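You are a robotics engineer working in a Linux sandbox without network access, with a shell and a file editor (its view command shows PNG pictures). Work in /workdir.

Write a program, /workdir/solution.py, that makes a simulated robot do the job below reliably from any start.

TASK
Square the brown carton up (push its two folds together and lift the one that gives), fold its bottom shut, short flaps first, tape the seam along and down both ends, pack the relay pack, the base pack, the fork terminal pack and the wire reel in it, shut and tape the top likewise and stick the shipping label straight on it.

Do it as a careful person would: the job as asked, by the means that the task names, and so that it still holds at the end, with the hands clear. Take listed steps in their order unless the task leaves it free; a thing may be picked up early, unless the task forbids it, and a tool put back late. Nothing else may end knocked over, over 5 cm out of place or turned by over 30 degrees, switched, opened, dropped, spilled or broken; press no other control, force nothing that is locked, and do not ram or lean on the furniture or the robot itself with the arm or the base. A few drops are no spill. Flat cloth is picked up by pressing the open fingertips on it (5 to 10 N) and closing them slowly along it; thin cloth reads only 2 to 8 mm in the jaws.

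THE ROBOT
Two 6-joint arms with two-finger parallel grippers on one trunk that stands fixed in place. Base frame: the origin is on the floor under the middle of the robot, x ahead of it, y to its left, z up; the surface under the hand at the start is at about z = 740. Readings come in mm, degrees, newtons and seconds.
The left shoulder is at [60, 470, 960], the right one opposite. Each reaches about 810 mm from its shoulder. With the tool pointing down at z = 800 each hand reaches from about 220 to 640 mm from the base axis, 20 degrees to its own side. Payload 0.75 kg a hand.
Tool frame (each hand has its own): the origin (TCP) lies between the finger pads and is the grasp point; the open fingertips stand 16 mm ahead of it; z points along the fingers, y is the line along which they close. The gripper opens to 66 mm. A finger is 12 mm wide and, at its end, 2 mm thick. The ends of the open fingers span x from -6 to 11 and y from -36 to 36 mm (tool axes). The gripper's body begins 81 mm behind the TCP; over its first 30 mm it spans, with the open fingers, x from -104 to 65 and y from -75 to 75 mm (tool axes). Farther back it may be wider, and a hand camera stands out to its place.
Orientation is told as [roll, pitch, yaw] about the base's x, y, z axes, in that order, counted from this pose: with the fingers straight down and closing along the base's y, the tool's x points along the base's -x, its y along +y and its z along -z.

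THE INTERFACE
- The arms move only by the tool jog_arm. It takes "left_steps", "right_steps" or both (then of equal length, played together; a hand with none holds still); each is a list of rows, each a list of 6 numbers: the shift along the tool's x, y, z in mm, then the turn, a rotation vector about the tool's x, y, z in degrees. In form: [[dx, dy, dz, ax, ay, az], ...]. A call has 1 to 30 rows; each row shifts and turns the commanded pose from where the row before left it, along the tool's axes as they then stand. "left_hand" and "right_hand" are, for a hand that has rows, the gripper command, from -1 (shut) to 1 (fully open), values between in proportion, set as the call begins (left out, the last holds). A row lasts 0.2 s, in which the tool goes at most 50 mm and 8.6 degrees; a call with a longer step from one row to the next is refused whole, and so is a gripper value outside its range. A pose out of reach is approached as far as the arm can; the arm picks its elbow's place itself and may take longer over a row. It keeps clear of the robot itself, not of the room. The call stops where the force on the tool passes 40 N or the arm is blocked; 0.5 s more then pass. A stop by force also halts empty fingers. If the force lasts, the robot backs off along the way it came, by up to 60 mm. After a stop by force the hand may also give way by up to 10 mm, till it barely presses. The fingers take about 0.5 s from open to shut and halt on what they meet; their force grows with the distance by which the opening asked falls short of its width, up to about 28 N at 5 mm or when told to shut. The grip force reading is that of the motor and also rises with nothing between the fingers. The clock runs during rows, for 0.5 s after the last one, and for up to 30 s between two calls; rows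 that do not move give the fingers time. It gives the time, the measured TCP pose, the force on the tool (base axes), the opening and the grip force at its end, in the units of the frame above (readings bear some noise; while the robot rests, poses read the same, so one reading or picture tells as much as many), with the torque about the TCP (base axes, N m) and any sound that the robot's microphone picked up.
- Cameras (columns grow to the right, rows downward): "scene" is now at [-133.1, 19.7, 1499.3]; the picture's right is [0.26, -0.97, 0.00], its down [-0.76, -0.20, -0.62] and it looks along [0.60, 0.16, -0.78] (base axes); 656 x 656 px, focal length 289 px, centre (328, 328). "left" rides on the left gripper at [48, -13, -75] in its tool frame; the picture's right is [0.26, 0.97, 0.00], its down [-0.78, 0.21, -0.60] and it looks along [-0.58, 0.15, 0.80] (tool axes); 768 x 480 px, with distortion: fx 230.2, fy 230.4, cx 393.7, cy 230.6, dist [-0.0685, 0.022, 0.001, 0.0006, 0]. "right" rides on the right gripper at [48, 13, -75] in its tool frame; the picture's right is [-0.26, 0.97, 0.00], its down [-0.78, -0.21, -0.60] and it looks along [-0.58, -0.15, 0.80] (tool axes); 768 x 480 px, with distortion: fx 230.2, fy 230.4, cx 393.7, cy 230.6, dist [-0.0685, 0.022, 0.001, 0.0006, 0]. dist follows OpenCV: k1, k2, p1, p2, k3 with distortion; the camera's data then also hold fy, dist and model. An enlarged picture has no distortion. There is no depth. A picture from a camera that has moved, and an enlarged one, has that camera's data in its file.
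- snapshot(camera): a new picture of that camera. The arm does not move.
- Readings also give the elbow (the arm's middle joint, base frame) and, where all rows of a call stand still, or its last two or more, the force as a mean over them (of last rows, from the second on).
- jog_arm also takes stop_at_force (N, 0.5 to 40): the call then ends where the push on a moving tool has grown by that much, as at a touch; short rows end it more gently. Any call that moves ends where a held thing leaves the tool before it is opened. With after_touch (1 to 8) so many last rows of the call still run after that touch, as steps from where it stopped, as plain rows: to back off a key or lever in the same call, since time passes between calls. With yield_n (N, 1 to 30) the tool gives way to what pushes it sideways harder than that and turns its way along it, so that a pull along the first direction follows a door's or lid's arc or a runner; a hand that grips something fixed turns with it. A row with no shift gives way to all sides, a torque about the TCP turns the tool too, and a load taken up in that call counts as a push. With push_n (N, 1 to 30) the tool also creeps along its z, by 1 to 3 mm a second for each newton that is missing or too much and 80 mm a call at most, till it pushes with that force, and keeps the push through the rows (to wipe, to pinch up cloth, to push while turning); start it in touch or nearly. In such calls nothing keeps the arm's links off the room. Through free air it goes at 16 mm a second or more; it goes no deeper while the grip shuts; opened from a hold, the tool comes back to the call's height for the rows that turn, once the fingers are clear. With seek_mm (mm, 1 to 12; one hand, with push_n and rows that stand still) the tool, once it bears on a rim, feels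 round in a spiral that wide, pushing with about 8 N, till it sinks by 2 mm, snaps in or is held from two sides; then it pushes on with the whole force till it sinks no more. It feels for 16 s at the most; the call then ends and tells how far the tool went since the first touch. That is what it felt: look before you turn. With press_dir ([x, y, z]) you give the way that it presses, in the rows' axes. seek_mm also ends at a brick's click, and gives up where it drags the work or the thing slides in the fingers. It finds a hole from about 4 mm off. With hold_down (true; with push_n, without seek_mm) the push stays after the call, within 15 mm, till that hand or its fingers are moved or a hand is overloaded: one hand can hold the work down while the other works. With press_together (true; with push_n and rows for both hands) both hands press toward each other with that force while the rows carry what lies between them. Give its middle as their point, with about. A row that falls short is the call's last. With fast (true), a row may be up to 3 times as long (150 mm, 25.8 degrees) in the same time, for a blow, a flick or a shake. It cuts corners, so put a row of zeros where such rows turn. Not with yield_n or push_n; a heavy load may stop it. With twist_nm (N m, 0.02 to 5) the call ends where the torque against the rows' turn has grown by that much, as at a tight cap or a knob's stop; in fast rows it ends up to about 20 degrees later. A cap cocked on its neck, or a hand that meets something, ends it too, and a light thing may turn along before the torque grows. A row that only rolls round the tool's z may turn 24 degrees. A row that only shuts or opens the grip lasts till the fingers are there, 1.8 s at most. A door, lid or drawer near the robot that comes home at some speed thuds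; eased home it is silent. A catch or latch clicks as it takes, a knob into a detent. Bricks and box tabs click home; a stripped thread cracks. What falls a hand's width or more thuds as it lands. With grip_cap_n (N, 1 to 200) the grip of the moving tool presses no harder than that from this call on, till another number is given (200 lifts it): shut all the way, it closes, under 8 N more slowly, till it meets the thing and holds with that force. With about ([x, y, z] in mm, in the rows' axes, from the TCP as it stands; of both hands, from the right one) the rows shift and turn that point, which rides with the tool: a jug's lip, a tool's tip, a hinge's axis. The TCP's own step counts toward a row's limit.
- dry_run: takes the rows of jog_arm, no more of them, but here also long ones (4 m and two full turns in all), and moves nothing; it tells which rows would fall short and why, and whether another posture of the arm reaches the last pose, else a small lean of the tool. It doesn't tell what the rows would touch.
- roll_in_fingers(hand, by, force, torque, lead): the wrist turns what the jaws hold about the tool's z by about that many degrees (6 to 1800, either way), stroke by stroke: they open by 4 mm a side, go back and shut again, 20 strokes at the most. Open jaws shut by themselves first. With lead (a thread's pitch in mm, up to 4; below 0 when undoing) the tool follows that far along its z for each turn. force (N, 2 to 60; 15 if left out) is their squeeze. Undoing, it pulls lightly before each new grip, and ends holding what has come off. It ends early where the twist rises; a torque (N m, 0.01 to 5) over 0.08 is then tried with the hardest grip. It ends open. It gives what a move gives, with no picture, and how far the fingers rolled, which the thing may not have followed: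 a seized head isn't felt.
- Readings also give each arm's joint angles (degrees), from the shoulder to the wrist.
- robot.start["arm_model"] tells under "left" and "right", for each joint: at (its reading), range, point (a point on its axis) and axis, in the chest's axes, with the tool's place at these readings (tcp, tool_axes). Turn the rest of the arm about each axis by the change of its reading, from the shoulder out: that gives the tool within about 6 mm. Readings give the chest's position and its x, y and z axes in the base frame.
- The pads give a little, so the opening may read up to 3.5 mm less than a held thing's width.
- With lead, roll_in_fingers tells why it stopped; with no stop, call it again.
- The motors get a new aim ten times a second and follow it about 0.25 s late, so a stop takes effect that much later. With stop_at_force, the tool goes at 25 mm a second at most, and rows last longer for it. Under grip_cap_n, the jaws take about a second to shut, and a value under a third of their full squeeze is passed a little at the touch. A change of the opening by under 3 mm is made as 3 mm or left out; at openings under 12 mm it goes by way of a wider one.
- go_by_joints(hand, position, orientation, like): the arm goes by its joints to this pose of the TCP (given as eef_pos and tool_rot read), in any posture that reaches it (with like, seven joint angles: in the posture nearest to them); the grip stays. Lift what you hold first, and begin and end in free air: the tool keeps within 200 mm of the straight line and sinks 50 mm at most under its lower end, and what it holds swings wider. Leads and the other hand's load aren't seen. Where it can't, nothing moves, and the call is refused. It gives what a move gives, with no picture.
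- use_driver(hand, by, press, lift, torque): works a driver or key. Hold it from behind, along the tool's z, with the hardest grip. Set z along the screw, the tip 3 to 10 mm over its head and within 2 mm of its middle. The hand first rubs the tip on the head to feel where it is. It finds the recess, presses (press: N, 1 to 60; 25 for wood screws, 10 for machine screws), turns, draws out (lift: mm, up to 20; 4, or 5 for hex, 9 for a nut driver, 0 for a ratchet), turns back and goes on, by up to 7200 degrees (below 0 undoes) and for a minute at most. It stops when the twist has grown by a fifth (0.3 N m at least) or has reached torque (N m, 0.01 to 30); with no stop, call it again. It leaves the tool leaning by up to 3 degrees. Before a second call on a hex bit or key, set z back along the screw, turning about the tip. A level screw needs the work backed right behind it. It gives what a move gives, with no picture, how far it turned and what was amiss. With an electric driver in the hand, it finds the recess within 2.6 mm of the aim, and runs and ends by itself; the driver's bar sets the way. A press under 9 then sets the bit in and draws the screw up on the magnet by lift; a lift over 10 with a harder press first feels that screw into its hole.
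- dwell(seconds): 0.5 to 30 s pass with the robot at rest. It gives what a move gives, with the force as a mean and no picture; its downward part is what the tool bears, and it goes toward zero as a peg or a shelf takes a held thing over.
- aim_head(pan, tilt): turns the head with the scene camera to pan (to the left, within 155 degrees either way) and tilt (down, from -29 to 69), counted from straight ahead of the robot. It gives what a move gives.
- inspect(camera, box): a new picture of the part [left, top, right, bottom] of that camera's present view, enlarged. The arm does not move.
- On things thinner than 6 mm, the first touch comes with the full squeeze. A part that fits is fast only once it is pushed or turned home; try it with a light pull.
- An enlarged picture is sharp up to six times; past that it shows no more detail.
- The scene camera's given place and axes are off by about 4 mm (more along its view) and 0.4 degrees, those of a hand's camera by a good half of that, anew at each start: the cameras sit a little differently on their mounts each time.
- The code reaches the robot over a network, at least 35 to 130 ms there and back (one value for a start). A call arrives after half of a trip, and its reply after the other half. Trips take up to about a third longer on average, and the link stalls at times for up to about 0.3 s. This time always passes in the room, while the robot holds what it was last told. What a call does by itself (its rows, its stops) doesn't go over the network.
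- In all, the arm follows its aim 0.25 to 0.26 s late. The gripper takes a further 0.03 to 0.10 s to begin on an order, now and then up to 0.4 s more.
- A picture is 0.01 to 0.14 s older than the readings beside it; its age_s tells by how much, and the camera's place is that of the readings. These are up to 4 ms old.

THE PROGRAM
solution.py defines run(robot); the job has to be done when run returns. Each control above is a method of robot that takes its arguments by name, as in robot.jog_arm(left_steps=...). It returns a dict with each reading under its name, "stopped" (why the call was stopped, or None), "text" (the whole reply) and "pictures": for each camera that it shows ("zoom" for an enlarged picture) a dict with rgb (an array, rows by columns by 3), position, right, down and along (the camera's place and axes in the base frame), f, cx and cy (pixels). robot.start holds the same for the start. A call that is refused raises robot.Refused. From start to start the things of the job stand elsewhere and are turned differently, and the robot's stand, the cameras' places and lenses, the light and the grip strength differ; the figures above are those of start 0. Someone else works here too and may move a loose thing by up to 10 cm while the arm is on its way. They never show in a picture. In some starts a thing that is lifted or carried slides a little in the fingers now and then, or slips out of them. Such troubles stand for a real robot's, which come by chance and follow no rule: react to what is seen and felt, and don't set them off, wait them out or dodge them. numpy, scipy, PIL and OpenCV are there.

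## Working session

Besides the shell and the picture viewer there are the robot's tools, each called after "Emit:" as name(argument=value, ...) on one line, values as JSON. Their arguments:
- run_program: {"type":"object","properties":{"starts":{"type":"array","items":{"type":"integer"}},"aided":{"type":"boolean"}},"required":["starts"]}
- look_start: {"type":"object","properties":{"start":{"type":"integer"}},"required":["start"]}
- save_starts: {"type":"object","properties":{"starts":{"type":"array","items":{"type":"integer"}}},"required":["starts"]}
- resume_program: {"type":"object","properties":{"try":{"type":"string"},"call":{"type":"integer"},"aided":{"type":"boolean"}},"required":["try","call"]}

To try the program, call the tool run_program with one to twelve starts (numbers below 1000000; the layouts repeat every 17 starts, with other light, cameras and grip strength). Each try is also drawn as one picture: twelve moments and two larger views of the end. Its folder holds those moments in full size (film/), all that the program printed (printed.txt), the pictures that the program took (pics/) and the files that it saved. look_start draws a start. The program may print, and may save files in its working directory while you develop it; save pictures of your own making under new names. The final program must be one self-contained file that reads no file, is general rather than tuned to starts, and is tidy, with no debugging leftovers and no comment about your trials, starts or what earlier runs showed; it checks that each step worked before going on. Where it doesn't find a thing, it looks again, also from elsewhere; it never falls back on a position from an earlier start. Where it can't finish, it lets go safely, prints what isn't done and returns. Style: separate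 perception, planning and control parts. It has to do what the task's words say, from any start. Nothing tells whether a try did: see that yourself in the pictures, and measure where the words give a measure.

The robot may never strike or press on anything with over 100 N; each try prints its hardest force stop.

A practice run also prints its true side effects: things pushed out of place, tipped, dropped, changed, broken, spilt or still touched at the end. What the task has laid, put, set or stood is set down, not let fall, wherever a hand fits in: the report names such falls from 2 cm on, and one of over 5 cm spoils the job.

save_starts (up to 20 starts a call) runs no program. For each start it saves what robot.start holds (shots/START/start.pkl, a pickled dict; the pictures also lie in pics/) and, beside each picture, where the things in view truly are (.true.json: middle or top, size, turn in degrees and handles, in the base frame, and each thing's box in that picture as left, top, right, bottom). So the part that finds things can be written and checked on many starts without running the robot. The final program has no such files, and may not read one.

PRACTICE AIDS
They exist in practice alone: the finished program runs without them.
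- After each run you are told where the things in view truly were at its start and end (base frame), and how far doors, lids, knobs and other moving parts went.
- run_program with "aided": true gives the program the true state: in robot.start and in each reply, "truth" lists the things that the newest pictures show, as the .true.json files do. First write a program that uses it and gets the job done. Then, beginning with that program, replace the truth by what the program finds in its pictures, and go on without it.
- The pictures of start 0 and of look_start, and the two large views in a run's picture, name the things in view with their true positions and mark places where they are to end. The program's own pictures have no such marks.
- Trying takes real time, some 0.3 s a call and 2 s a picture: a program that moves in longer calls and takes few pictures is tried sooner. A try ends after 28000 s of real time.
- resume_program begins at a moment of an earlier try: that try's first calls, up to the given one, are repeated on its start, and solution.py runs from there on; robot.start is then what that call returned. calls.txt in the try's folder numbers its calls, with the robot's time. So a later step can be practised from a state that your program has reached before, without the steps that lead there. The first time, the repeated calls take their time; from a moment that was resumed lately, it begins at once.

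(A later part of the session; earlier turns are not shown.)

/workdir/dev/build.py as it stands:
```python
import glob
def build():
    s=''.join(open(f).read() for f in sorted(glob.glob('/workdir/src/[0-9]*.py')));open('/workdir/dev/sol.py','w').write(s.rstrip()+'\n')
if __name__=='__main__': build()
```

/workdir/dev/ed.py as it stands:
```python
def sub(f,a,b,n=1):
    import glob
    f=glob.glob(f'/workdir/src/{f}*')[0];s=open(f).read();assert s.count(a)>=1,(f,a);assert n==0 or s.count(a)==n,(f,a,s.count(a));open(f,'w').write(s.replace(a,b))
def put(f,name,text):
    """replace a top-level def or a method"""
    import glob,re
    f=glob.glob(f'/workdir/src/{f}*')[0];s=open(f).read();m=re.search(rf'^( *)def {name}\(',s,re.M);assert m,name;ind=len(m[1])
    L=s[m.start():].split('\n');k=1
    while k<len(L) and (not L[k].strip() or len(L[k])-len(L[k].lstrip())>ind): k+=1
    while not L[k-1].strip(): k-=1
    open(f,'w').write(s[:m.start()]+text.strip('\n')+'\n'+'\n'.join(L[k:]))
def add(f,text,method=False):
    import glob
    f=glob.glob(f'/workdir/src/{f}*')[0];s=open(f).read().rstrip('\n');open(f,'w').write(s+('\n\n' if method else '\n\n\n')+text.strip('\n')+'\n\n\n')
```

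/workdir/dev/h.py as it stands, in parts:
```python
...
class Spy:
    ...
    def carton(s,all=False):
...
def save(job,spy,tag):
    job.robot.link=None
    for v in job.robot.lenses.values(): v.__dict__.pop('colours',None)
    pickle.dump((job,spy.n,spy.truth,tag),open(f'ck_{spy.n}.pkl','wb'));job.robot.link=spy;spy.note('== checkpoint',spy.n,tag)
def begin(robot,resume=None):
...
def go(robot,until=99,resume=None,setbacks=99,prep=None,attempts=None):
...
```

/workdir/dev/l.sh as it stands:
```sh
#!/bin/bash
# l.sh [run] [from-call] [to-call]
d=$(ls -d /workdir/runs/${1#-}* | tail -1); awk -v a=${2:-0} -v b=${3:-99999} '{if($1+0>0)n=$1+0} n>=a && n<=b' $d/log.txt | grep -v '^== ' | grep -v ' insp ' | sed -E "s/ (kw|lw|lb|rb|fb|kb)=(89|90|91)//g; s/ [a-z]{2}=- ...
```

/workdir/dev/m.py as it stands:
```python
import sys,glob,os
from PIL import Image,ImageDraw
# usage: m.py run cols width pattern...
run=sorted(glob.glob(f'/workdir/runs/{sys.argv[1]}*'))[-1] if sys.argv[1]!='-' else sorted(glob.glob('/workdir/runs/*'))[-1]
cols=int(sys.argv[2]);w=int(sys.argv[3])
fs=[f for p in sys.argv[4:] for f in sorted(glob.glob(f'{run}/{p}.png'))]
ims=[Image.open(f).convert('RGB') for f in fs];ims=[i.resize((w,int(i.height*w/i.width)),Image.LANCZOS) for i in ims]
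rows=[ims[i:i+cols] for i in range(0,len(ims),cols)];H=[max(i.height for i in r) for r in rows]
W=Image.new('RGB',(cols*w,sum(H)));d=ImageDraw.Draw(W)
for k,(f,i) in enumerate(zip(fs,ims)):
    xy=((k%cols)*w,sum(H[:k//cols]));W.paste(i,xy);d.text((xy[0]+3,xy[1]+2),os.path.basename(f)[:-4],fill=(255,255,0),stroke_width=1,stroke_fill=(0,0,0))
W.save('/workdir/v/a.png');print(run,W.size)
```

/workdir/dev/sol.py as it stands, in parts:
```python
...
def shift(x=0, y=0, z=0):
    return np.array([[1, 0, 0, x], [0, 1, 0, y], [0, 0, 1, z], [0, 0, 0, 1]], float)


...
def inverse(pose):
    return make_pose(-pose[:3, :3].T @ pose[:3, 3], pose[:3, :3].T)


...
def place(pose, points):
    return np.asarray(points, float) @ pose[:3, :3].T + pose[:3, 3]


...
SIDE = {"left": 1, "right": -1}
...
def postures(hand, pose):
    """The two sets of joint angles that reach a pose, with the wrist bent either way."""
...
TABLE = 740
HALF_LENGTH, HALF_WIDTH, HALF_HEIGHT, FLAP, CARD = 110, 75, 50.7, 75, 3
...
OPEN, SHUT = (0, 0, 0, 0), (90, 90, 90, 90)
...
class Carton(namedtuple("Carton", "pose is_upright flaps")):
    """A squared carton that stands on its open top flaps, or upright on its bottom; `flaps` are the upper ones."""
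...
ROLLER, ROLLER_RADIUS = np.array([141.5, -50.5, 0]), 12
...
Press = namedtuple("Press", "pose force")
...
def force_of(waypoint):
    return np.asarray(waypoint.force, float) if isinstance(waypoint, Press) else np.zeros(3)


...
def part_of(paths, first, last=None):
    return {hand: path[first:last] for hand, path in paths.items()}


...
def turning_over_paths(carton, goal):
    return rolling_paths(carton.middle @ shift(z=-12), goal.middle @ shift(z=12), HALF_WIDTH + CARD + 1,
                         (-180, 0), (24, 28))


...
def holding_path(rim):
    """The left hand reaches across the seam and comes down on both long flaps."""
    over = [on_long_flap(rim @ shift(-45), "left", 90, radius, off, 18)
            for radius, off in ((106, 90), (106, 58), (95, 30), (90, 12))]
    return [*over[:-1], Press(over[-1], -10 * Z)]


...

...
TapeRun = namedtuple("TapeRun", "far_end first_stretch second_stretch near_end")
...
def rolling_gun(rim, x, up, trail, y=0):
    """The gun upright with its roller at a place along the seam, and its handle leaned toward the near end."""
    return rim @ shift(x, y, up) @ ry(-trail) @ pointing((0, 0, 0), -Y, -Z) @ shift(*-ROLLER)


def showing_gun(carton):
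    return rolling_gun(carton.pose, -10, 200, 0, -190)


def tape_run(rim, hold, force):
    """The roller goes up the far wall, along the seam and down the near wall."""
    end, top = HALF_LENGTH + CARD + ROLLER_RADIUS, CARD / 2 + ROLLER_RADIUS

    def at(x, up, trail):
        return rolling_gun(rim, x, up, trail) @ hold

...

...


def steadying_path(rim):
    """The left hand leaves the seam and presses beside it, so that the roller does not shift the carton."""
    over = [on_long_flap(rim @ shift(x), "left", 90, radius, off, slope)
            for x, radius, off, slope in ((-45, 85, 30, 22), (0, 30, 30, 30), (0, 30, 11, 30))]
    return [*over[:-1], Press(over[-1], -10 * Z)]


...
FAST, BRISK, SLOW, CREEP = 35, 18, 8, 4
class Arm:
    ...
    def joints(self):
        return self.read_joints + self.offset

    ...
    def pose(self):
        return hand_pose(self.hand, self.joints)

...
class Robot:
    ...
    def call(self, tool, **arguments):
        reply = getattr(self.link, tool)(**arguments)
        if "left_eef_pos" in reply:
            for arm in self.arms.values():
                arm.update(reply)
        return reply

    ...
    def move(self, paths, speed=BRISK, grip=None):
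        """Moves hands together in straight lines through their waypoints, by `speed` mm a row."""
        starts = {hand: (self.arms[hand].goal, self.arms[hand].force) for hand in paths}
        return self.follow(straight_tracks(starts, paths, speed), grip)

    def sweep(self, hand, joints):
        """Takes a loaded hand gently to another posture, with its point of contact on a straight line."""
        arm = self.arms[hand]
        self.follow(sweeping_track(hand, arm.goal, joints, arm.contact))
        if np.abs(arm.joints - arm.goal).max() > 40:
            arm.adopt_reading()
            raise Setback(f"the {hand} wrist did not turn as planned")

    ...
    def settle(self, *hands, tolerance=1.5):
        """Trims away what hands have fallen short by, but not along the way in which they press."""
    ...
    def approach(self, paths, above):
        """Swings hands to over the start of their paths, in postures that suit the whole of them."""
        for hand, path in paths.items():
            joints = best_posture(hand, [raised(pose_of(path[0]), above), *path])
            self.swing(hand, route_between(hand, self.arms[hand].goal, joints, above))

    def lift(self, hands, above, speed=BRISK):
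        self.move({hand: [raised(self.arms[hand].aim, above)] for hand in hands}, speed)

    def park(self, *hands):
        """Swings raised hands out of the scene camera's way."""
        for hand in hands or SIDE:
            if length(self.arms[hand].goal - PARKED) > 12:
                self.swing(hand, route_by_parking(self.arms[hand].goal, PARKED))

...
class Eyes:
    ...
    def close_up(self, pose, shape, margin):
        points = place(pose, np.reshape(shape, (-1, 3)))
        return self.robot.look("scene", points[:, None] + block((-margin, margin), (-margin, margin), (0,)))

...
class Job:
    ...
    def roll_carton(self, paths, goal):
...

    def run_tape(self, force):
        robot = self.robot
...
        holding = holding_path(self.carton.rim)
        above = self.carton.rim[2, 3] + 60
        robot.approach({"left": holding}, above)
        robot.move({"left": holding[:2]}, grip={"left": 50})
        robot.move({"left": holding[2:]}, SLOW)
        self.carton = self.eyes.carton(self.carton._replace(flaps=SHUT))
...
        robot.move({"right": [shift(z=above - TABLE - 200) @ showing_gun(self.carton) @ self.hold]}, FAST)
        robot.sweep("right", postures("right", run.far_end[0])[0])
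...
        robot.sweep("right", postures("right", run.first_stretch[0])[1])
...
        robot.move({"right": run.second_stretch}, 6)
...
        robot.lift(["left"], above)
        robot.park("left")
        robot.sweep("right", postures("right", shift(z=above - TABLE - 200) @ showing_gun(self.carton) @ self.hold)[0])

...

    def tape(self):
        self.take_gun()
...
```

```bash
cd /workdir; dev/l.sh -; python3 dev/m.py - 4 350 'v/*'
```

```text
   fit tape gun [ 467.5 -423.6    3. ] 0.74 0.84
256 t548 jog_ take_gun:1682  r[ 421 -443   55] o55 C[ 362 -107  866] y-17 t90 fb=53 ft=1 rb=91
257 t550 jog_ take_gun:1684  r[ 421 -443    5] o55 C[ 362 -107  866] y-17 t90 fb=53 ft=1 rb=91
258 t555 jog_ take_gun:1685  r[ 420 -443    5] o22 C[ 362 -107  866] y-17 t90 fb=53 ft=1 rb=91
259 t559 jog_ take_gun:1687  r[ 422 -442  113] o22 rol[ 332 -349 -127] q[ 0 42  3] C[ 362 -107  866] y-17 t90 fb=53 ft=1 lb=89 rb=91
260 t560 jog_ take_gun:1688  r[ 422 -443  113] o22 rol[ 333 -349 -127] q[ 0 42  3] C[ 362 -107  866] y-17 t90 fb=53 ft=1 lb=89 rb=91
261 t562 jog_ take_gun:1689  r[ 422 -442  193] o22 rol[ 332 -349  -47] q[ 0 58  3] C[ 362 -107  866] y-17 t90 fb=53 ft=1 lb=89 rb=91
262 t568 jog_ show_gun:1699  r[ 354 -204  383] o22 rol[ -10 -187   25] q[ 50  54 113] C[ 362 -107  866] y-17 t90 fb=53 ft=1 kb=53 kw=90 lb=89 lw=90 rb=91
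   fit tape gun in the hand [ 4.1  0.3  2.3  3.6 -0.4  0.9] 0.58 0.93
265 t573 jog_ run_tape:1720  l[329 -50 236] o50 C[ 362 -107  866] y-17 t90 fb=53 kb=53 kw=90 lb=89 lw=90 rb=91
266 t576 jog_ run_tape:1721  l[331 -36 187] o50 C[ 362 -107  866] y-17 t90 fb=90 kb=89 kw=90 lb=91 lw=90 rb=91
   fit carton [380.2 -35.9 -17.1  89.3  90.1  90.3  90.   89.5] 0.86 1.00
268 t578 jog_ run_tape:1724  r[ 352 -202  424] o22 rol[ -11 -188   61] q[ 49  63 116] C[ 362 -107  866] y-17 t90 fb=90 kb=89 kw=90 lb=91 lw=90 rb=91
269 t582 jog_ run_tape:1725  r[551 -64 413] o22 rol[141   9  49] q[ 42  66 132] C[ 362 -107  866] y-17 t90 fb=90 kb=89 kw=90 lb=91 lw=90 rb=91
270 t584 jog_ run_tape:1726  r[550 -63 318] o22 rol[137   3 -45] q[ 48  55 117] C[ 362 -107  866] y-17 t90 fb=90 kb=89 kw=90 lb=91 lw=90 rb=91
271 t585 jog_ run_tape:1727  r[551 -64 315] o22 rol[138   2 -47] q[ 48  55 117] C[ 362 -107  866] y-17 t90 fb=90 kb=89 kw=90 lb=91 lw=90 rb=91
272 t587 jog_ run_tape:1727  r[552 -65 317] o22 rol[140   1 -46] q[ 48  55 117] C[ 362 -107  866] y-17 t90 fb=90 kb=89 kw=90 lb=91 lw=90 rb=91
273 t592 jog_ run_tape:1728  r[544 -65 407] o22 rol[134   0  44] q[ 41  67 132] C[ 362 -107  866] y-17 t90 fb=90 kb=89 kw=90 lb=91 lw=90 rb=91 heard: rip
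274 t598 jog_ run_tape:1729  r[354  -5 345] o22 rol[110   0  46] q[ 97 -21  26] C[ 362 -107  866] y-17 t90 fb=90 kb=89 kw=90 lb=91 lw=90 rb=91
275 t599 jog_ run_tape:1730  r[353  -3 345] o22 rol[105   3  42] q[ 98 -21  26] C[ 362 -107  866] y-17 t90 fb=90 kb=89 kw=90 lb=91 lw=90 rb=91
276 t600 jog_ run_tape:1730  r[355  -5 345] o22 rol[108   0  43] q[ 97 -22  27] C[ 362 -107  866] y-17 t90 fb=90 kb=89 kw=90 lb=91 lw=90 rb=91
277 t601 jog_ run_tape:1730  r[354  -4 342] o22 rol[105   0  38] q[ 97 -21  28] C[ 362 -107  866] y-17 t90 fb=90 kb=89 kw=90 lb=91 lw=90 rb=91
278 t602 jog_ run_tape:1730  r[355  -5 343] o22 rol[108  -2  40] q[ 98 -22  26] C[ 362 -107  866] y-17 t90 fb=90 kb=89 kw=90 lb=91 lw=90 rb=91
279 t607 jog_ run_tape:1731  r[306   4 316] o22 rol[ 50 -11   6] q[ 90 -31  43] C[ 362 -107  866] y-17 t90 fb=90 kb=90 kw=90 lb=91 lw=90 rb=91 heard: rip, rip
280 t611 jog_ run_tape:1732  l[397  14 185] o50 C[ 362 -107  866] y-17 t90 fb=90 kb=90 kt=2 kw=90 lb=91 lw=90 rb=91 heard: rip
281 t617 jog_ run_tape:1733  r[155  55 311] o23 rol[-108   -5    2] q[100 -51  42] C[ 362 -107  866] y-17 t90 fb=90 kb=90 kt=2 kw=90 lb=91 lw=90 rb=91 heard: rip, rip, rip, rip
282 t621 jog_ run_tape:1734  r[101  73 258] o22 rol[-132   -2   -7] q[ 88 -64  46] C[ 362 -107  866] y-17 t90 fb=90 kb=90 kt=2 kw=90 lb=91 lw=90 rb=91
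283 t622 jog_ run_tape:1735  r[ 99  74 256] o22 rol[-134   -1   -9] q[ 88 -64  46] C[ 362 -107  866] y-17 t90 fb=90 kb=90 kt=2 kw=90 lb=91 lw=90 rb=91
284 t624 jog_ run_tape:1736  r[115  68 234] o22 rol[-116   -4  -27] q[ 85 -64  50] C[ 377 -111  866] y-14 t90 fb=90 kb=90 kt=2 kw=90 lb=91 lw=90 rb=91 heard: rip
285 t629 jog_ run_tape:1737  r[108  73 331] o22 rol[-136    2   48] q[ 98 -60  34] C[ 377 -111  866] y-14 t90 fb=90 kb=90 kt=2 kw=90 lb=90 lw=90 rb=91
286 t631 jog_ run_tape:1738  l[395  10 245] o50 C[ 377 -111  866] y-14 t90 fb=90 kb=90 kt=2 kw=90 lb=90 lw=90 rb=91
289 t641 jog_ run_tape:1740  r[ 353 -200  424] o22 rol[ -16 -184   62] q[ 50  64 117] C[ 377 -111  866] y-14 t90 fb=90 ft=1 kb=90 kw=90 lb=90 lw=90 rb=91 heard: snap
290 t643 jog_ show_gun:1699  r[ 354 -200  388] o22 rol[ -14 -184   26] q[ 52  59 111] C[ 377 -111  866] y-14 t90 fb=90 ft=1 kb=90 kw=90 lb=90 lw=90 rb=91
   fit tape gun in the hand [4.2 0.3 2.3 6.2 3.4 1.7] 0.57 0.84
   fit carton [391.9 -39.  -14.5  89.5  90.1  90.7  90.   89.6] 0.89 0.90
293 t649 jog_ put_gun_back:1706  r[ 420 -440  193] o22 rol[ 300 -353  -65] q[ 0 58  4] C[ 377 -111  866] y-14 t90 fb=90 ft=1 kb=90 lb=90 rb=91
294 t651 jog_ put_gun_back:1707  r[ 423 -440  114] o22 rol[ 304 -352 -143] q[ 0 42  4] C[ 377 -111  866] y-14 t90 fb=90 ft=1 kb=90 lb=90 rb=91
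295 t655 jog_ put_gun_back:1708  r[ 424 -440    7] o22 rol[ 306 -353 -248] q[ 0 22  4] C[ 377 -111  866] y-14 t90 fb=90 ft=1 rb=91
296 t657 jog_ put_gun_back:1710  r[ 424 -441    4] o22 C[ 377 -111  866] y-14 t90 fb=90 ft=1 rb=91
297 t659 jog_ put_gun_back:1711  r[ 425 -439    5] o55 C[ 377 -111  866] y-14 t90 fb=90 ft=1 rb=91
298 t662 jog_ put_gun_back:1712  r[ 419 -440  147] o55 C[ 377 -111  866] y-14 t90 fb=90 ft=1 kb=90 lb=90 rb=91
/workdir/runs/081_start10 (1400, 700)
```

View /workdir/v/a.png

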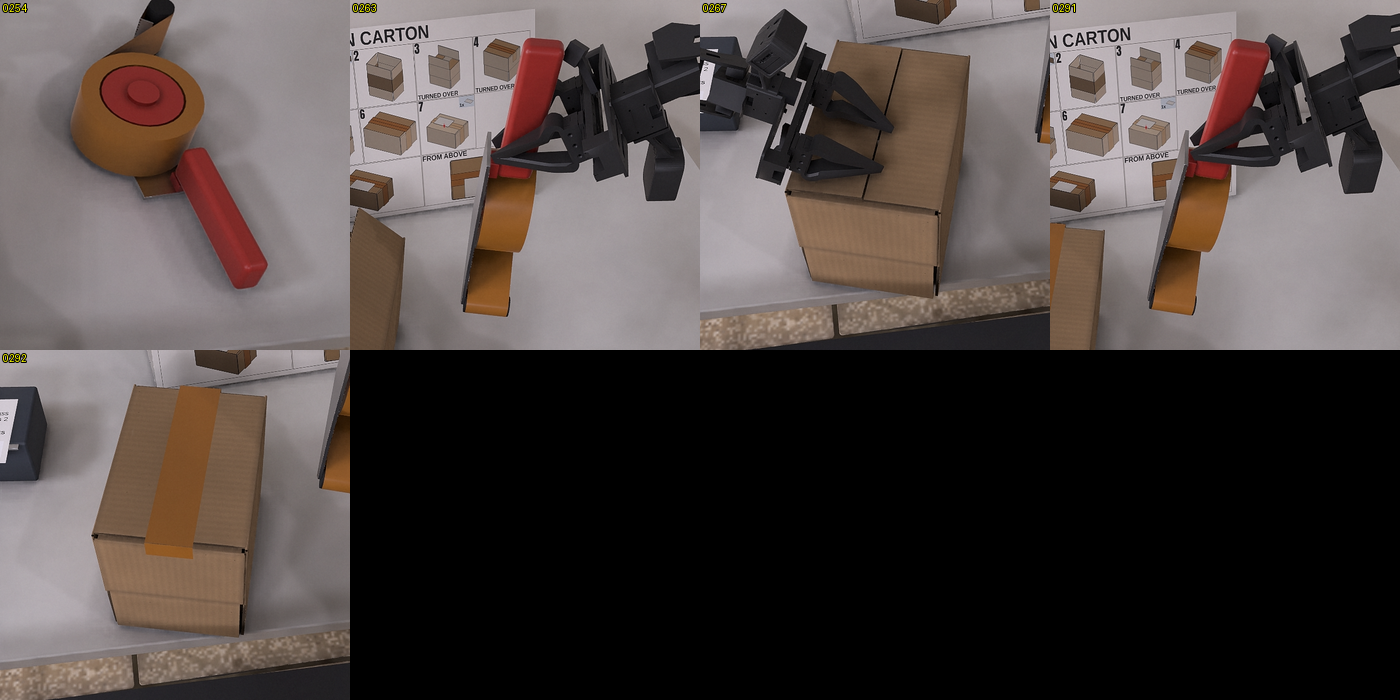

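```bash
cd /workdir; cat > /tmp/e.py <<'E'
import sys;sys.path.insert(0,'dev')
from ed import *
put('46','tape_run','''
def tape_run(rim, hold, force):
    """The roller goes up the far wall, along the seam and down the near wall."""
    end, top = HALF_LENGTH + CARD + ROLLER_RADIUS, CARD / 2 + ROLLER_RADIUS

    def at(x, up, trail):
        return rolling_gun(rim, x, up, trail) @ hold

    def rolling(first, last, push):
        return [first, Press(first, push), Press(last, push)]

    along, down = force * rim[:3, 0], -(force + 1) * Z
    return TapeRun([at(end + 14, 45, 0), at(end + 14, -TAIL, 0), *rolling(at(end, -TAIL, 0), at(end, -6, 0), -along),
                    at(end + 10, -4, 0), at(end + 5, 40, 0)],
                   [at(108, 40, 58), *rolling(at(108, top - 3, 58), at(35, top - 3, 58), down)],
                   [Press(at(-108, top - 3, 58), down)],
                   [at(-end - 8, 22, 70), at(-end - 8, -6, 70), *rolling(at(-end, -8, 70), at(-end, -TAIL, 70), along),
                    at(-end - 14, 10 - TAIL, 70), at(-end - 10, 50, 65)])
''')
sub('46','GUN_WEIGHT = 4.2','GUN_WEIGHT, TAIL = 4.2, 48')
put('60','run_tape','''
    def run_tape(self, force):
        robot = self.robot
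        left, right = robot.arms["left"], robot.arms["right"]
        holding = holding_path(self.carton.rim)
        above = self.carton.rim[2, 3] + 60
        robot.approach({"left": holding}, above)
        robot.move({"left": holding[:2]}, grip={"left": 50})
        robot.move({"left": holding[2:]}, SLOW)
        self.carton = self.eyes.carton(self.carton._replace(flaps=SHUT))
        rim = self.carton.rim
        run = tape_run(rim, self.hold, force)
        robot.move({"right": [shift(z=above - TABLE - 200) @ showing_gun(self.carton) @ self.hold]}, FAST)
        robot.sweep("right", postures("right", run.far_end[0])[0])
        self.roll_on_wall(run.far_end)
        robot.sweep("right", postures("right", run.first_stretch[0])[1])
        robot.settle("right", tolerance=4)
        for p in run.first_stretch: robot.move({"right": [p]}, 6)
        robot.move({"left": steadying_path(rim)}, 12)
        robot.move({"right": run.second_stretch}, 6)
        sunk = place(inverse(rim) @ right.pose, right.contact)[2] - CARD / 2 - ROLLER_RADIUS
        self.roll_on_wall(tape_run(rim @ shift(z=sunk), self.hold, force).near_end)
        robot.lift(["left"], above)
        robot.park("left")
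        robot.sweep("right", postures("right", shift(z=above - TABLE - 200) @ showing_gun(self.carton) @ self.hold)[0])

    def roll_on_wall(self, path):
        robot, left = self.robot, self.robot.arms["left"]
        robot.move({"right": path[:2]}, 12)
        robot.settle("right", tolerance=4)
        paths = {"right": path[2:], "left": [Press(left.aim, left.force - force_of(waypoint)) for waypoint in path[2:]]}
        for i in range(len(path) - 2): robot.move(part_of(paths, i, i + 1), 6)
''')
E
python3 /tmp/e.py; python3 dev/build.py; cat > solution.py <<'E'
import sys; sys.path.insert(0,'/workdir/dev'); import h
from h import *
def run(robot):
    job,spy=h.go(robot, until=8, setbacks=0, resume=('078',253))
    goal=Carton(job.carton.pose,True,OPEN);job.roll_carton(turning_over_paths(job.carton,goal),goal)
    job.robot.lift(SIDE,TABLE+210);job.robot.park();job.carton=job.eyes.carton(goal);save(job,spy,10)
E
sed -i 's/cut -c1-190/sed -E "s\/ (kw|lw|lb|rb|fb|kb)=(89|90|91)\/\/g; s\/ [a-z]{2}=-?[12]\\b\/\/g" | cut -c1-190/' dev/l.sh
```

```text
(no output)
```

Emit:
resume_program(try="078_start10", call=253, aided=true)

```text
start 10: the program crashed; ended at 702 s after 61 calls; force stops 1, the hardest at 51 N; side effects: spares carton is still touched; spares carton back is still touched; picture: runs/082_start10/film.png
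truly, at the start (base frame, mm): brown carton middle [475.0, -16.0, 742.0], turned -96.0 degrees; relay pack middle [403.0, 147.0, 759.0], turned -83.0 degrees; brown carton inside top [430.0, -11.0, 818.0], turned -96.0 degrees; base pack middle [348.0, 294.0, 757.0], turned -166.0 degrees; fork terminal pack middle [436.0, 254.0, 755.0], turned -13.0 degrees; wire reel middle [490.0, 353.0, 758.0], turned 61.0 degrees; shipping label middle [575.0, 216.0, 815.0], turned -96.0 degrees; brown carton front bottom flap middle [386.0, -6.0, 742.0], turned to 0.0 degrees (shut 90.0, open 0.0); brown carton left bottom flap middle [394.0, 28.0, 748.0], turned to 0.0 degrees (shut 90.0, open 0.0); brown carton back bottom flap middle [371.0, -156.0, 751.0], turned to 0.0 degrees (shut 90.0, open 0.0); brown carton left wall middle [479.0, 19.0, 748.0], turned to 2.0 degrees (shut 90.0, open 0.0); brown carton back wall middle [459.0, -165.0, 751.0], turned to 178.0 degrees (shut 90.0, open 0.0); label feeder middle [601.0, 214.0, 777.0], turned -96.0 degrees; brown carton left top flap middle [563.0, 10.0, 748.0], turned to 0.0 degrees (shut 90.0, open 0.0); brown carton front top flap middle [563.0, -25.0, 742.0], turned to 0.0 degrees (shut 90.0, open 0.0); brown carton back top flap middle [547.0, -174.0, 751.0], turned to 0.0 degrees (shut 90.0, open 0.0)
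truly, at the end (base frame, mm): brown carton middle [376.0, -109.0, 793.0], turned 165.0 degrees; relay pack middle [403.0, 382.0, 759.0], turned -90.0 degrees; base pack middle [321.0, 319.0, 757.0], turned -90.0 degrees; fork terminal pack middle [313.0, 413.0, 755.0], turned -90.0 degrees; wire reel middle [490.0, 353.0, 758.0], turned 61.0 degrees; shipping label middle [575.0, 216.0, 815.0], turned -96.0 degrees; brown carton back top flap middle [416.0, 39.0, 882.0], turned to 1.2 degrees (shut 90.0, open 0.0); brown carton front top flap middle [377.0, -108.0, 882.0], turned to 1.2 degrees (shut 90.0, open 0.0); brown carton back wall middle [416.0, 39.0, 793.0], turned to 90.2 degrees (shut 90.0, open 0.0); brown carton front bottom flap middle [386.0, -73.0, 743.0], turned to 90.3 degrees (shut 90.0, open 0.0); brown carton back bottom flap middle [406.0, 2.0, 742.0], turned to 89.6 degrees (shut 90.0, open 0.0); brown carton left top flap middle [504.0, -63.0, 878.0], turned to 0.1 degrees (shut 90.0, open 0.0); brown carton right top flap middle [288.0, -6.0, 878.0], turned to 0.1 degrees (shut 90.0, open 0.0); brown carton left wall middle [504.0, -64.0, 793.0], turned to 89.8 degrees (shut 90.0, open 0.0); brown carton left bottom flap middle [467.0, -54.0, 746.0], turned to 90.0 degrees (shut 90.0, open 0.0); brown carton right wall middle [288.0, -6.0, 793.0], turned to 89.8 degrees (shut 90.0, open 0.0)
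truly, parts that move: brown carton front bottom flap turns from 90 (shut) to 0 (open) degrees: 0 at the start, 0 to 90.4 on the way, 90.3 at the end; brown carton left bottom flap turns from 90 (shut) to 0 (open) degrees: 0 at the start, 0 to 90.7 on the way, 90 at the end; brown carton back bottom flap turns from 90 (shut) to 0 (open) degrees: 0 at the start, 0 to 89.6 on the way, 89.6 at the end; brown carton left wall turns from 90 (shut) to 0 (open) degrees: 2 at the start, 2 to 89.9 on the way, 89.8 at the end; brown carton back wall turns from 90 (shut) to 0 (open) degrees: 178 at the start, 90.2 to 178 on the way, 90.2 at the end; brown carton left top flap turns from 90 (shut) to 0 (open) degrees: 0 at the start, 0 to 0.2 on the way, 0.1 at the end; brown carton front top flap turns from 90 (shut) to 0 (open) degrees: 0 at the start, 0 to 9.6 on the way, 1.2 at the end; brown carton back top flap turns from 90 (shut) to 0 (open) degrees: 0 at the start, 0 to 12.5 on the way, 1.2 at the end
DONE
8:253, end 305 122s
Traceback (most recent call last):
  File "solution.py", line 5, in run
    goal=Carton(job.carton.pose,True,OPEN);job.roll_carton(turning_over_paths(job.carton,goal),goal)
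                                           ~~~~~~~~~~~~~~~^^^^^^^^^^^^^^^^^^^^^^^^^^^^^^^^^^^^^^^^^^
  File "/workdir/dev/sol.py", line 1620, in roll_carton
    robot.move(rolling, 12)
    ~~~~~~~~~~^^^^^^^^^^^^^
  File "/workdir/dev/sol.py", line 1318, in move
    return self.follow(straight_tracks(starts, paths, speed), grip)
           ~~~~~~~~~~~^^^^^^^^^^^^^^^^^^^^^^^^^^^^^^^^^^^^^^^^^^^^^
  File "/workdir/dev/sol.py", line 1291, in follow
    played = self.check_reply(reply, tracks)
  File "/workdir/dev/sol.py", line 1308, in check_reply
    raise Setback("something slipped from the fingers" if slid_out else "a hand met something in its way")
sol.Setback: a hand met something in its way
```

```bash
cd /workdir; dev/l.sh - 269 | grep -v put_gun; python3 dev/m.py - 2 450 'v/03[1-9]*' 'v/030[2-9]'
```

```text
269 t581 jog_ run_tape:1725  r[551 -65 413] o22 rol[141   8  48] q[ 42  66 131] C[ 362 -107  866] y-17 t90
270 t584 jog_ roll_on_wall:1740  r[552 -64 318] o22 rol[141   4 -45] q[ 48  54 117] C[ 362 -107  866] y-17 t90
271 t585 jog_ roll_on_wall:1741  r[548 -65 315] o22 rol[136   0 -48] q[ 48  55 117] C[ 362 -107  866] y-17 t90
272 t587 jog_ roll_on_wall:1743  l[330 -36 186] o50 r[541 -64 312] o22 rol[130   0 -51] q[ 48  53 116] C[ 362 -107  866] y-17 t90
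273 t589 jog_ roll_on_wall:1743  l[332 -36 186] o51 r[536 -61 312] o22 rol[115   0 -49] q[ 49  54 118] C[ 362 -107  866] y-17 t90 heard: rip
274 t592 jog_ roll_on_wall:1743  l[332 -36 186] o51 r[531 -58 359] o22 rol[108   2  -2] q[ 46  60 126] C[ 362 -107  866] y-17 t90 heard: rip
275 t593 jog_ roll_on_wall:1743  l[331 -36 186] o50 r[547 -65 359] o22 rol[134   0  -4] q[ 44  60 125] C[ 362 -107  866] y-17 t90
276 t596 jog_ roll_on_wall:1743  l[331 -36 187] o50 r[541 -63 405] o22 rol[130   0  42] q[ 41  67 132] C[ 362 -107  866] y-17 t90
277 t602 jog_ run_tape:1727  r[355  -5 342] o22 rol[110   1  42] q[ 97 -21  26] C[ 362 -107  866] y-17 t90
278 t603 jog_ run_tape:1729  r[355  -5 342] o22 rol[110   1  42] q[ 97 -21  26] C[ 362 -107  866] y-17 t90
279 t605 jog_ run_tape:1729  r[354  -6 313] o22 rol[110  -1  13] q[ 82 -21  42] C[ 362 -106  866] y-17 t90
280 t607 jog_ run_tape:1729  r[355  -6 313] o22 rol[107  -1   9] q[ 83 -21  43] C[ 362 -106  866] y-17 t90 heard: rip
281 t611 jog_ run_tape:1729  r[306   5 313] o22 rol[ 55 -10   7] q[ 89 -32  42] C[ 362 -106  866] y-17 t90 heard: rip
282 t615 jog_ run_tape:1730  l[396  13 185] o50 C[ 362 -106  866] y-17 t90 heard: rip
283 t621 jog_ run_tape:1731  r[151  59 311] o22 rol[-109    2    5] q[ 98 -51  41] C[ 362 -106  866] y-17 t90 heard: rip, rip, rip, rip
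284 t623 jog_ roll_on_wall:1740  r[102  76 257] o22 rol[-132    6  -10] q[ 88 -63  46] C[ 362 -107  866] y-17 t90
285 t625 jog_ roll_on_wall:1741  r[103  73 256] o22 rol[-132    2  -13] q[ 88 -63  46] C[ 362 -107  866] y-17 t90
286 t626 jog_ roll_on_wall:1743  l[396  12 186] o50 r[109  70 253] o22 rol[-126    1  -17] q[ 88 -62  48] C[ 362 -107  866] y-17 t90
287 t628 jog_ roll_on_wall:1743  l[383   8 186] o50 r[117  68 254] o22 rol[-116   -3  -12] q[ 88 -63  47] C[ 372 -111  866] y-15 t90 heard: rip
288 t630 jog_ roll_on_wall:1743  l[383   8 186] o50 r[116  68 218] o22 rol[-117   -3  -48] q[ 84 -63  54] C[ 373 -111  866] y-15 t90 heard: rip
289 t632 jog_ roll_on_wall:1743  l[392  10 186] o50 r[ 98  74 225] o22 rol[-137    1  -45] q[ 86 -64  52] C[ 373 -111  866] y-15 t90
290 t637 jog_ roll_on_wall:1743  l[392  10 186] o50 r[108  72 324] o22 rol[-135    2   40] q[ 97 -60  35] C[ 373 -111  866] y-15 t90
291 t639 jog_ run_tape:1734  l[392   8 242] o50 C[ 373 -111  866] y-15 t90
294 t649 jog_ run_tape:1736  r[ 352 -201  424] o22 rol[ -15 -185   61] q[ 49  64 117] C[ 373 -111  866] y-15 t90 heard: snap
295 t651 jog_ show_gun:1697  r[ 353 -201  388] o22 rol[ -13 -185   25] q[ 52  59 111] C[ 373 -111  866] y-15 t90
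   fit tape gun in the hand [3.4 0.3 1.8 4.8 2.3 1. ] 0.63 0.92
   fit carton [388.4 -39.6 -15.1  89.5  90.1  90.7  90.   89.6] 0.89 0.89
310 t686 jog_ roll_carton:1618  l[413  56 113] o66 r[ 362 -135  113] o66 C[ 373 -111  866] y-15 t90
311 t687 jog_ roll_carton:1619  l[414  54 115] o66 r[ 363 -134  113] o66 C[ 373 -111  866] y-15 t90
312 t694 jog_ roll_carton:1620  l[409  37 250] o66 r[ 367 -116  252] o66 C[ 343 -103  980] y-14 t90
313 t700 jog_ roll_carton:1620  l[401  29 141] o66 r[ 365 -111  140] o66 C[ 373 -112  792] y165 t90 ft=10 kt=12 heard: thud
314 t702 jog_ roll_carton:1620  l[415  39 100] o66 r[ 373 -114  103] o66 C[ 376 -109  793] y165 t90 stopped in row 7 (right hand): the force on the tool passed its limit at 51 N (the readingTraceback (most recent call last):
    fh = fp.fileno()
         ^^^^^^^^^
AttributeError: '_idat' object has no attribute 'fileno'

During handling of the above exception, another exception occurred:

Traceback (most recent call last):
  File "/workdir/dev/m.py", line 12, in <module>
    W.save('/workdir/v/a.png');print(run,W.size)
    ~~~~~~^^^^^^^^^^^^^^^^^^^^
ValueError: cannot write empty image
```

View /workdir/v/a.png

```bash
cd /workdir; ls runs/082*/v runs/082*/film | tr '\n' ' '; python3 - <<'E'
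from PIL import Image
import glob
a=Image.open(glob.glob('runs/082*/v/0297.png')[0]).resize((450,450))
f=Image.open(glob.glob('runs/082*/film.png')[0]);print(f.size)
w,h=f.size;b=f.crop((0,h-500,w,h));b=b.resize((900,int(500*900/w)))
W=Image.new('RGB',(1350,450));W.paste(a,(0,0));W.paste(b,(450,0));W.save('v/a.png')
E
tail -n +4 runs/052*/solution.py | cut -c1-250; cut -c1-150 runs/052*/printed.txt | grep -v '^#.* r p' | head -30
```

```text
runs/082_start10/film: 00_544s.png 01_544s.png 02_572s.png 03_572s.png 04_603s.png 05_603s.png 06_637s.png 07_637s.png 08_671s.png 09_671s.png 10_702s.png 11_702s.png  runs/082_start10/v: 0254.pkl 0254.png 0263.pkl 0263.png 0267.pkl 0267.png 0296.pkl 0296.png 0297.pkl 0297.png (1280, 1000)
    b=resumed(robot,'051',156)
    try:
        go=lambda L,**kw:go2(b,L,**kw)
        S=SF(b)
        def two(K,y,roll=0,t=0): return {h:K@tip((0,s*y,0),rx(s*t)@ry(roll)@axes((0,-s,0),x=(0,0,-1))) for h,s in (('left',-1),('right',1))}
        K=S@T((0,0,120))
        pre=two(K@T((0,0,130)),150,-15,35)
        b.play({h:jpath(h,best_q(h,b.cmd[h],b.q(h)),ik(h,pre[h])[0]) for h in HANDS},grip={'left':66,'right':66})
        go([two(K@T((0,0,8)),115,-15)],v=15,tag='pre');b.zoom(A(400,-60,880),600,'a0')
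        go([two(K@T((0,0,8)),58,-15)],v=5,tag='sq');b.zoom(A(400,-60,880),600,'a1')
        K2=T((400,-40,740+235),rz(170))
        go([two(K@T((0,0,50)),58,-15),two(K2,58,-15)],v=10,tag='up');b.zoom(A(400,-60,880),600,'a2')
        go([two(K2,58,-15-a) for a in (45,90)],v=10,tag='90');b.zoom(A(400,-60,880),600,'a3')
        go([two(K2,58,-15-a) for a in (135,180)],v=10,tag='180');b.zoom(A(400,-60,880),600,'a4')
        K3=T((400,-40,740+66),rz(170))
        go([two(K3@T((0,0,60)),58,-195,5),two(K3,58,-195,15)],v=8,tag='down');b.zoom(A(400,-60,880),600,'a5')
        go([two(K3,100,-195,15),two(K3@T((0,0,150)),170,-195,35)],v=10,tag='off');b.zoom(A(400,-60,880),600,'a6');b.carton();print(b.n)
    finally: b.save()
#158 pre t355 l p[464.1  65.5 855.8] e[ -0.7   5.5 -12.2] re[1.4 1.1 0.5] F[-12.3   4.6   6.1] o66.0
   carton C[384.0, -131.0, 866.0] y-23.0 t90 fbf=90 ftf=1 kbf=90 kw=91 lbf=91 ltf=1 lw=89
#160 sq t358 l p[471.1  40.7 856.6] e[ 28.2  33.4 -11.4] re[0.8 0.8 3.6] F[-9.3 21.   6.9] o66.0
   carton C[401.0, -124.0, 866.0] y-24.0 t90 fbf=90 ftf=-1 kbf=90 kw=91 lbf=91 ltf=1 lw=89 rbf=91 rw=89
#162 up t362 l p[445.5  64.5 949. ] e[ 32.7  31.6 -26. ] re[1.6 1.5 4.1] F[12.1 12.1 -6.9] o66.0
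   carton C[407.0, -112.0, 958.0] y-13.0 t90 fbf=90 ftf=-1 kbf=90 kw=91 lbf=90 ltf=1 lw=89 rbf=91 rw=89
#164 90 t365 l p[445.   61.5 963.7] e[ 32.2  28.6 -11.3] re[-0.   1.2  4.9] F[ 3.  11.7  0.2] o66.0
   carton C[413.0, -114.0, 959.0] y-115.0 t92 fbf=90 ftf=-1 kbf=90 ktf=8 kw=91 lbf=90 ltf=1 lw=89
#166 180 t369 l p[447.2  64.8 960.2] e[ 34.4  31.9 -14.8] re[1.  1.  4.9] F[ 5.8 15.4 -1.4] o65.8
   carton C[414.0, -111.0, 953.0] y173.0 t93 fbf=90 ftf=-1 kbf=90 ktf=8 kw=91 lbf=90 lw=89 rbf=90 rw=89
  ! 168 ['stopped in row 22 (right hand): the force on the tool passed its limit at 44 N (the readings are from after the stop); the commanded pose is
#168 down t374 l p[456.9  71.1 827.1] e[0. 0. 0.] re[0. 0. 0.] F[ 5.5 -3.2 -1.6] o66.0
   carton C[410.0, -108.0, 820.0] y169.0 t95 fbf=90 ftf=-1 kbf=90 ktf=8 kw=91 lbf=90 ltf=1 lw=89 rtf=-0 rw=89
#170 off t380 l p[425.2 139.  955.3] e[-6.6 -1.3 -9.9] re[ 0.   1.  -0.8] F[-1.2 -0.4 -6.2] o66.0
   carton C[407.0, -107.0, 792.0] y169.0 t90 fbf=90 ftf=-1 kbf=90 ktf=8 kw=91 ltf=1 lw=89 rtf=-0 rw=89
   carton C[407.0, -107.0, 792.0] y169.0 t90 fbf=90 ftf=-1 kbf=90 ktf=8 kw=91 ltf=1 lw=89 rtf=-0 rw=89
171
```

View /workdir/v/a.png

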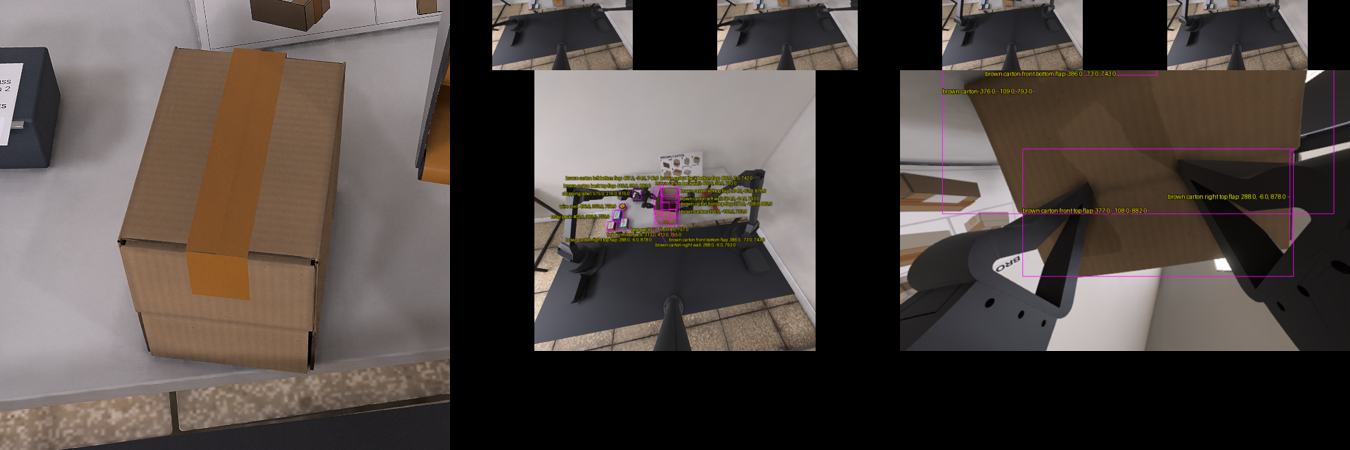

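```bash
cd /workdir
cat > solution.py <<'E'
import sys; sys.path.insert(0,'/workdir/dev')
from h import *
def run(robot):
    job,spy,_=begin(robot,('082',305));R=job.robot
    goal=Carton(job.carton.pose,True,OPEN)
    coming,rolling,going=turning_over_paths(job.carton,goal)
    R.approach({h:coming[h]+rolling[h] for h in SIDE},TABLE+200);R.move(coming,grip=dict.fromkeys(SIDE,66))
    for i in range(len(rolling['left'])-1):
        R.move({h:rolling[h][i:i+1] for h in SIDE},12)
        r=R.call('dwell',seconds=.5);print(i,[np.int32(place(inverse(goal.pose),R.arms[h].pose[:3,3])).tolist() for h in SIDE],r['left_wrist_force'],r['right_wrist_force'],np.int32(place(inverse(goal.pose),spy.truth['brown carton']['centre'])),spy.carton()[16:26],np.int32(R.arms['left'].joints[3:]),np.int32(R.arms['right'].joints[3:]))
        if i>3: job.eyes.close_up(goal.pose,200*Z,220)
E
```

```text
(no output)
```

Emit:
resume_program(try="082_start10", call=305, aided=true)

```text
start 10: the program ran to its end; ended at 721 s after 28 calls; force stops 0; side effects: spares carton is still touched; spares carton back is still touched; spares carton back top is still touched; picture: runs/083_start10/film.png
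truly, at the start (base frame, mm): brown carton middle [475.0, -16.0, 742.0], turned -96.0 degrees; relay pack middle [403.0, 147.0, 759.0], turned -83.0 degrees; brown carton inside top [430.0, -11.0, 818.0], turned -96.0 degrees; base pack middle [348.0, 294.0, 757.0], turned -166.0 degrees; fork terminal pack middle [436.0, 254.0, 755.0], turned -13.0 degrees; wire reel middle [490.0, 353.0, 758.0], turned 61.0 degrees; shipping label middle [575.0, 216.0, 815.0], turned -96.0 degrees; brown carton front bottom flap middle [386.0, -6.0, 742.0], turned to 0.0 degrees (shut 90.0, open 0.0); brown carton left bottom flap middle [394.0, 28.0, 748.0], turned to 0.0 degrees (shut 90.0, open 0.0); brown carton back bottom flap middle [371.0, -156.0, 751.0], turned to 0.0 degrees (shut 90.0, open 0.0); brown carton left wall middle [479.0, 19.0, 748.0], turned to 2.0 degrees (shut 90.0, open 0.0); brown carton back wall middle [459.0, -165.0, 751.0], turned to 178.0 degrees (shut 90.0, open 0.0); label feeder middle [601.0, 214.0, 777.0], turned -96.0 degrees; brown carton left top flap middle [563.0, 10.0, 748.0], turned to 0.0 degrees (shut 90.0, open 0.0); brown carton front top flap middle [563.0, -25.0, 742.0], turned to 0.0 degrees (shut 90.0, open 0.0); brown carton back top flap middle [547.0, -174.0, 751.0], turned to 0.0 degrees (shut 90.0, open 0.0)
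truly, at the end (base frame, mm): brown carton middle [378.0, -112.0, 792.0], turned 166.0 degrees; relay pack middle [403.0, 382.0, 759.0], turned -90.0 degrees; base pack middle [321.0, 319.0, 757.0], turned -90.0 degrees; fork terminal pack middle [313.0, 413.0, 755.0], turned -90.0 degrees; wire reel middle [490.0, 353.0, 758.0], turned 61.0 degrees; shipping label middle [575.0, 216.0, 815.0], turned -96.0 degrees; brown carton back top flap middle [416.0, 36.0, 881.0], turned to 1.3 degrees (shut 90.0, open 0.0); brown carton front top flap middle [378.0, -112.0, 881.0], turned to 1.3 degrees (shut 90.0, open 0.0); brown carton back wall middle [416.0, 36.0, 792.0], turned to 90.2 degrees (shut 90.0, open 0.0); brown carton front bottom flap middle [387.0, -76.0, 742.0], turned to 90.2 degrees (shut 90.0, open 0.0); brown carton back bottom flap middle [407.0, -1.0, 742.0], turned to 90.3 degrees (shut 90.0, open 0.0); brown carton right top flap middle [289.0, -10.0, 877.0], turned to 0.1 degrees (shut 90.0, open 0.0); brown carton left top flap middle [505.0, -66.0, 877.0], turned to 0.0 degrees (shut 90.0, open 0.0); brown carton right wall middle [289.0, -10.0, 792.0], turned to 89.8 degrees (shut 90.0, open 0.0); brown carton left wall middle [505.0, -66.0, 792.0], turned to 89.8 degrees (shut 90.0, open 0.0); brown carton right bottom flap middle [326.0, -20.0, 746.0], turned to 90.0 degrees (shut 90.0, open 0.0)
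truly, parts that move: brown carton front bottom flap turns from 90 (shut) to 0 (open) degrees: 0 at the start, 0 to 90.4 on the way, 90.2 at the end; brown carton left bottom flap turns from 90 (shut) to 0 (open) degrees: 0 at the start, 0 to 90.7 on the way, 89.9 at the end; brown carton back bottom flap turns from 90 (shut) to 0 (open) degrees: 0 at the start, 0 to 90.3 on the way, 90.3 at the end; brown carton left wall turns from 90 (shut) to 0 (open) degrees: 2 at the start, 2 to 89.9 on the way, 89.8 at the end; brown carton back wall turns from 90 (shut) to 0 (open) degrees: 178 at the start, 90.1 to 178 on the way, 90.2 at the end; brown carton left top flap turns from 90 (shut) to 0 (open) degrees: 0 at the start, 0 to 0.2 on the way, 0 at the end; brown carton front top flap turns from 90 (shut) to 0 (open) degrees: 0 at the start, 0 to 1.3 on the way, 1.3 at the end; brown carton back top flap turns from 90 (shut) to 0 (open) degrees: 0 at the start, 0 to 2.2 on the way, 1.3 at the end
0 [[1, 83, 113], [0, -81, 111]] [-3.9, 4.0, 0.5] [0.7, -1.3, -2.0] [  3 -72 126] ] y-15 t90 [ -98  -62 -126] [ -54  -48 -157]
1 [[1, 83, 115], [0, -81, 112]] [-0.3, 14.5, -0.3] [-3.4, -12.1, -1.9] [  3 -72 126] ] y-15 t90 [ -98  -63 -126] [ -54  -48 -157]
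2 [[1, 81, 198], [0, -79, 198]] [-0.6, 13.7, -2.0] [-2.6, -12.5, -2.6] [  2 -72 163] ] y-15 t90 [ -91  -71 -125] [ -54  -56 -153]
3 [[0, 78, 249], [-1, -79, 248]] [1.7, 10.1, -0.6] [-2.7, -9.5, -0.8] [  1 -73 213] ] y-14 t90 [ -81  -78 -127] [ -50  -66 -154]
4 [[0, 79, 248], [-3, -78, 249]] [3.0, 10.1, -2.0] [-6.2, -10.3, 0.4] [-24 -72 224] ] y-14 t89 [-81 -78 -82] [ -50  -67 -109]
5 [[0, 79, 248], [-1, -78, 251]] [0.1, 12.0, -1.8] [-5.0, -9.9, -1.0] [-32 -72 250] ] y42 t89  [-81 -78 -38] [-49 -67 -65]
6 [[-1, 78, 247], [2, -79, 252]] [-5.1, 12.3, -0.5] [-2.1, -8.5, -1.6] [-19 -74 274] ] y165 t89 [-81 -78   7] [-49 -66 -19]
7 [[-1, 78, 248], [2, -79, 250]] [2.1, 11.3, -1.5] [-2.4, -11.1, -0.6] [  5 -74 283] ] y165 t89 [-81 -78  52] [-49 -66  25]
8 [[4, 79, 100], [2, -78, 101]] [5.7, 12.1, 4.0] [-9.0, -24.6, 13.7] [  8 -72  52] ] y166 t90 [-100  -60   54] [-55 -47  22]
```

```bash
cd /workdir; python3 dev/m.py - 5 280 'v/*'
```

```text
/workdir/runs/083_start10 (1400, 280)
```

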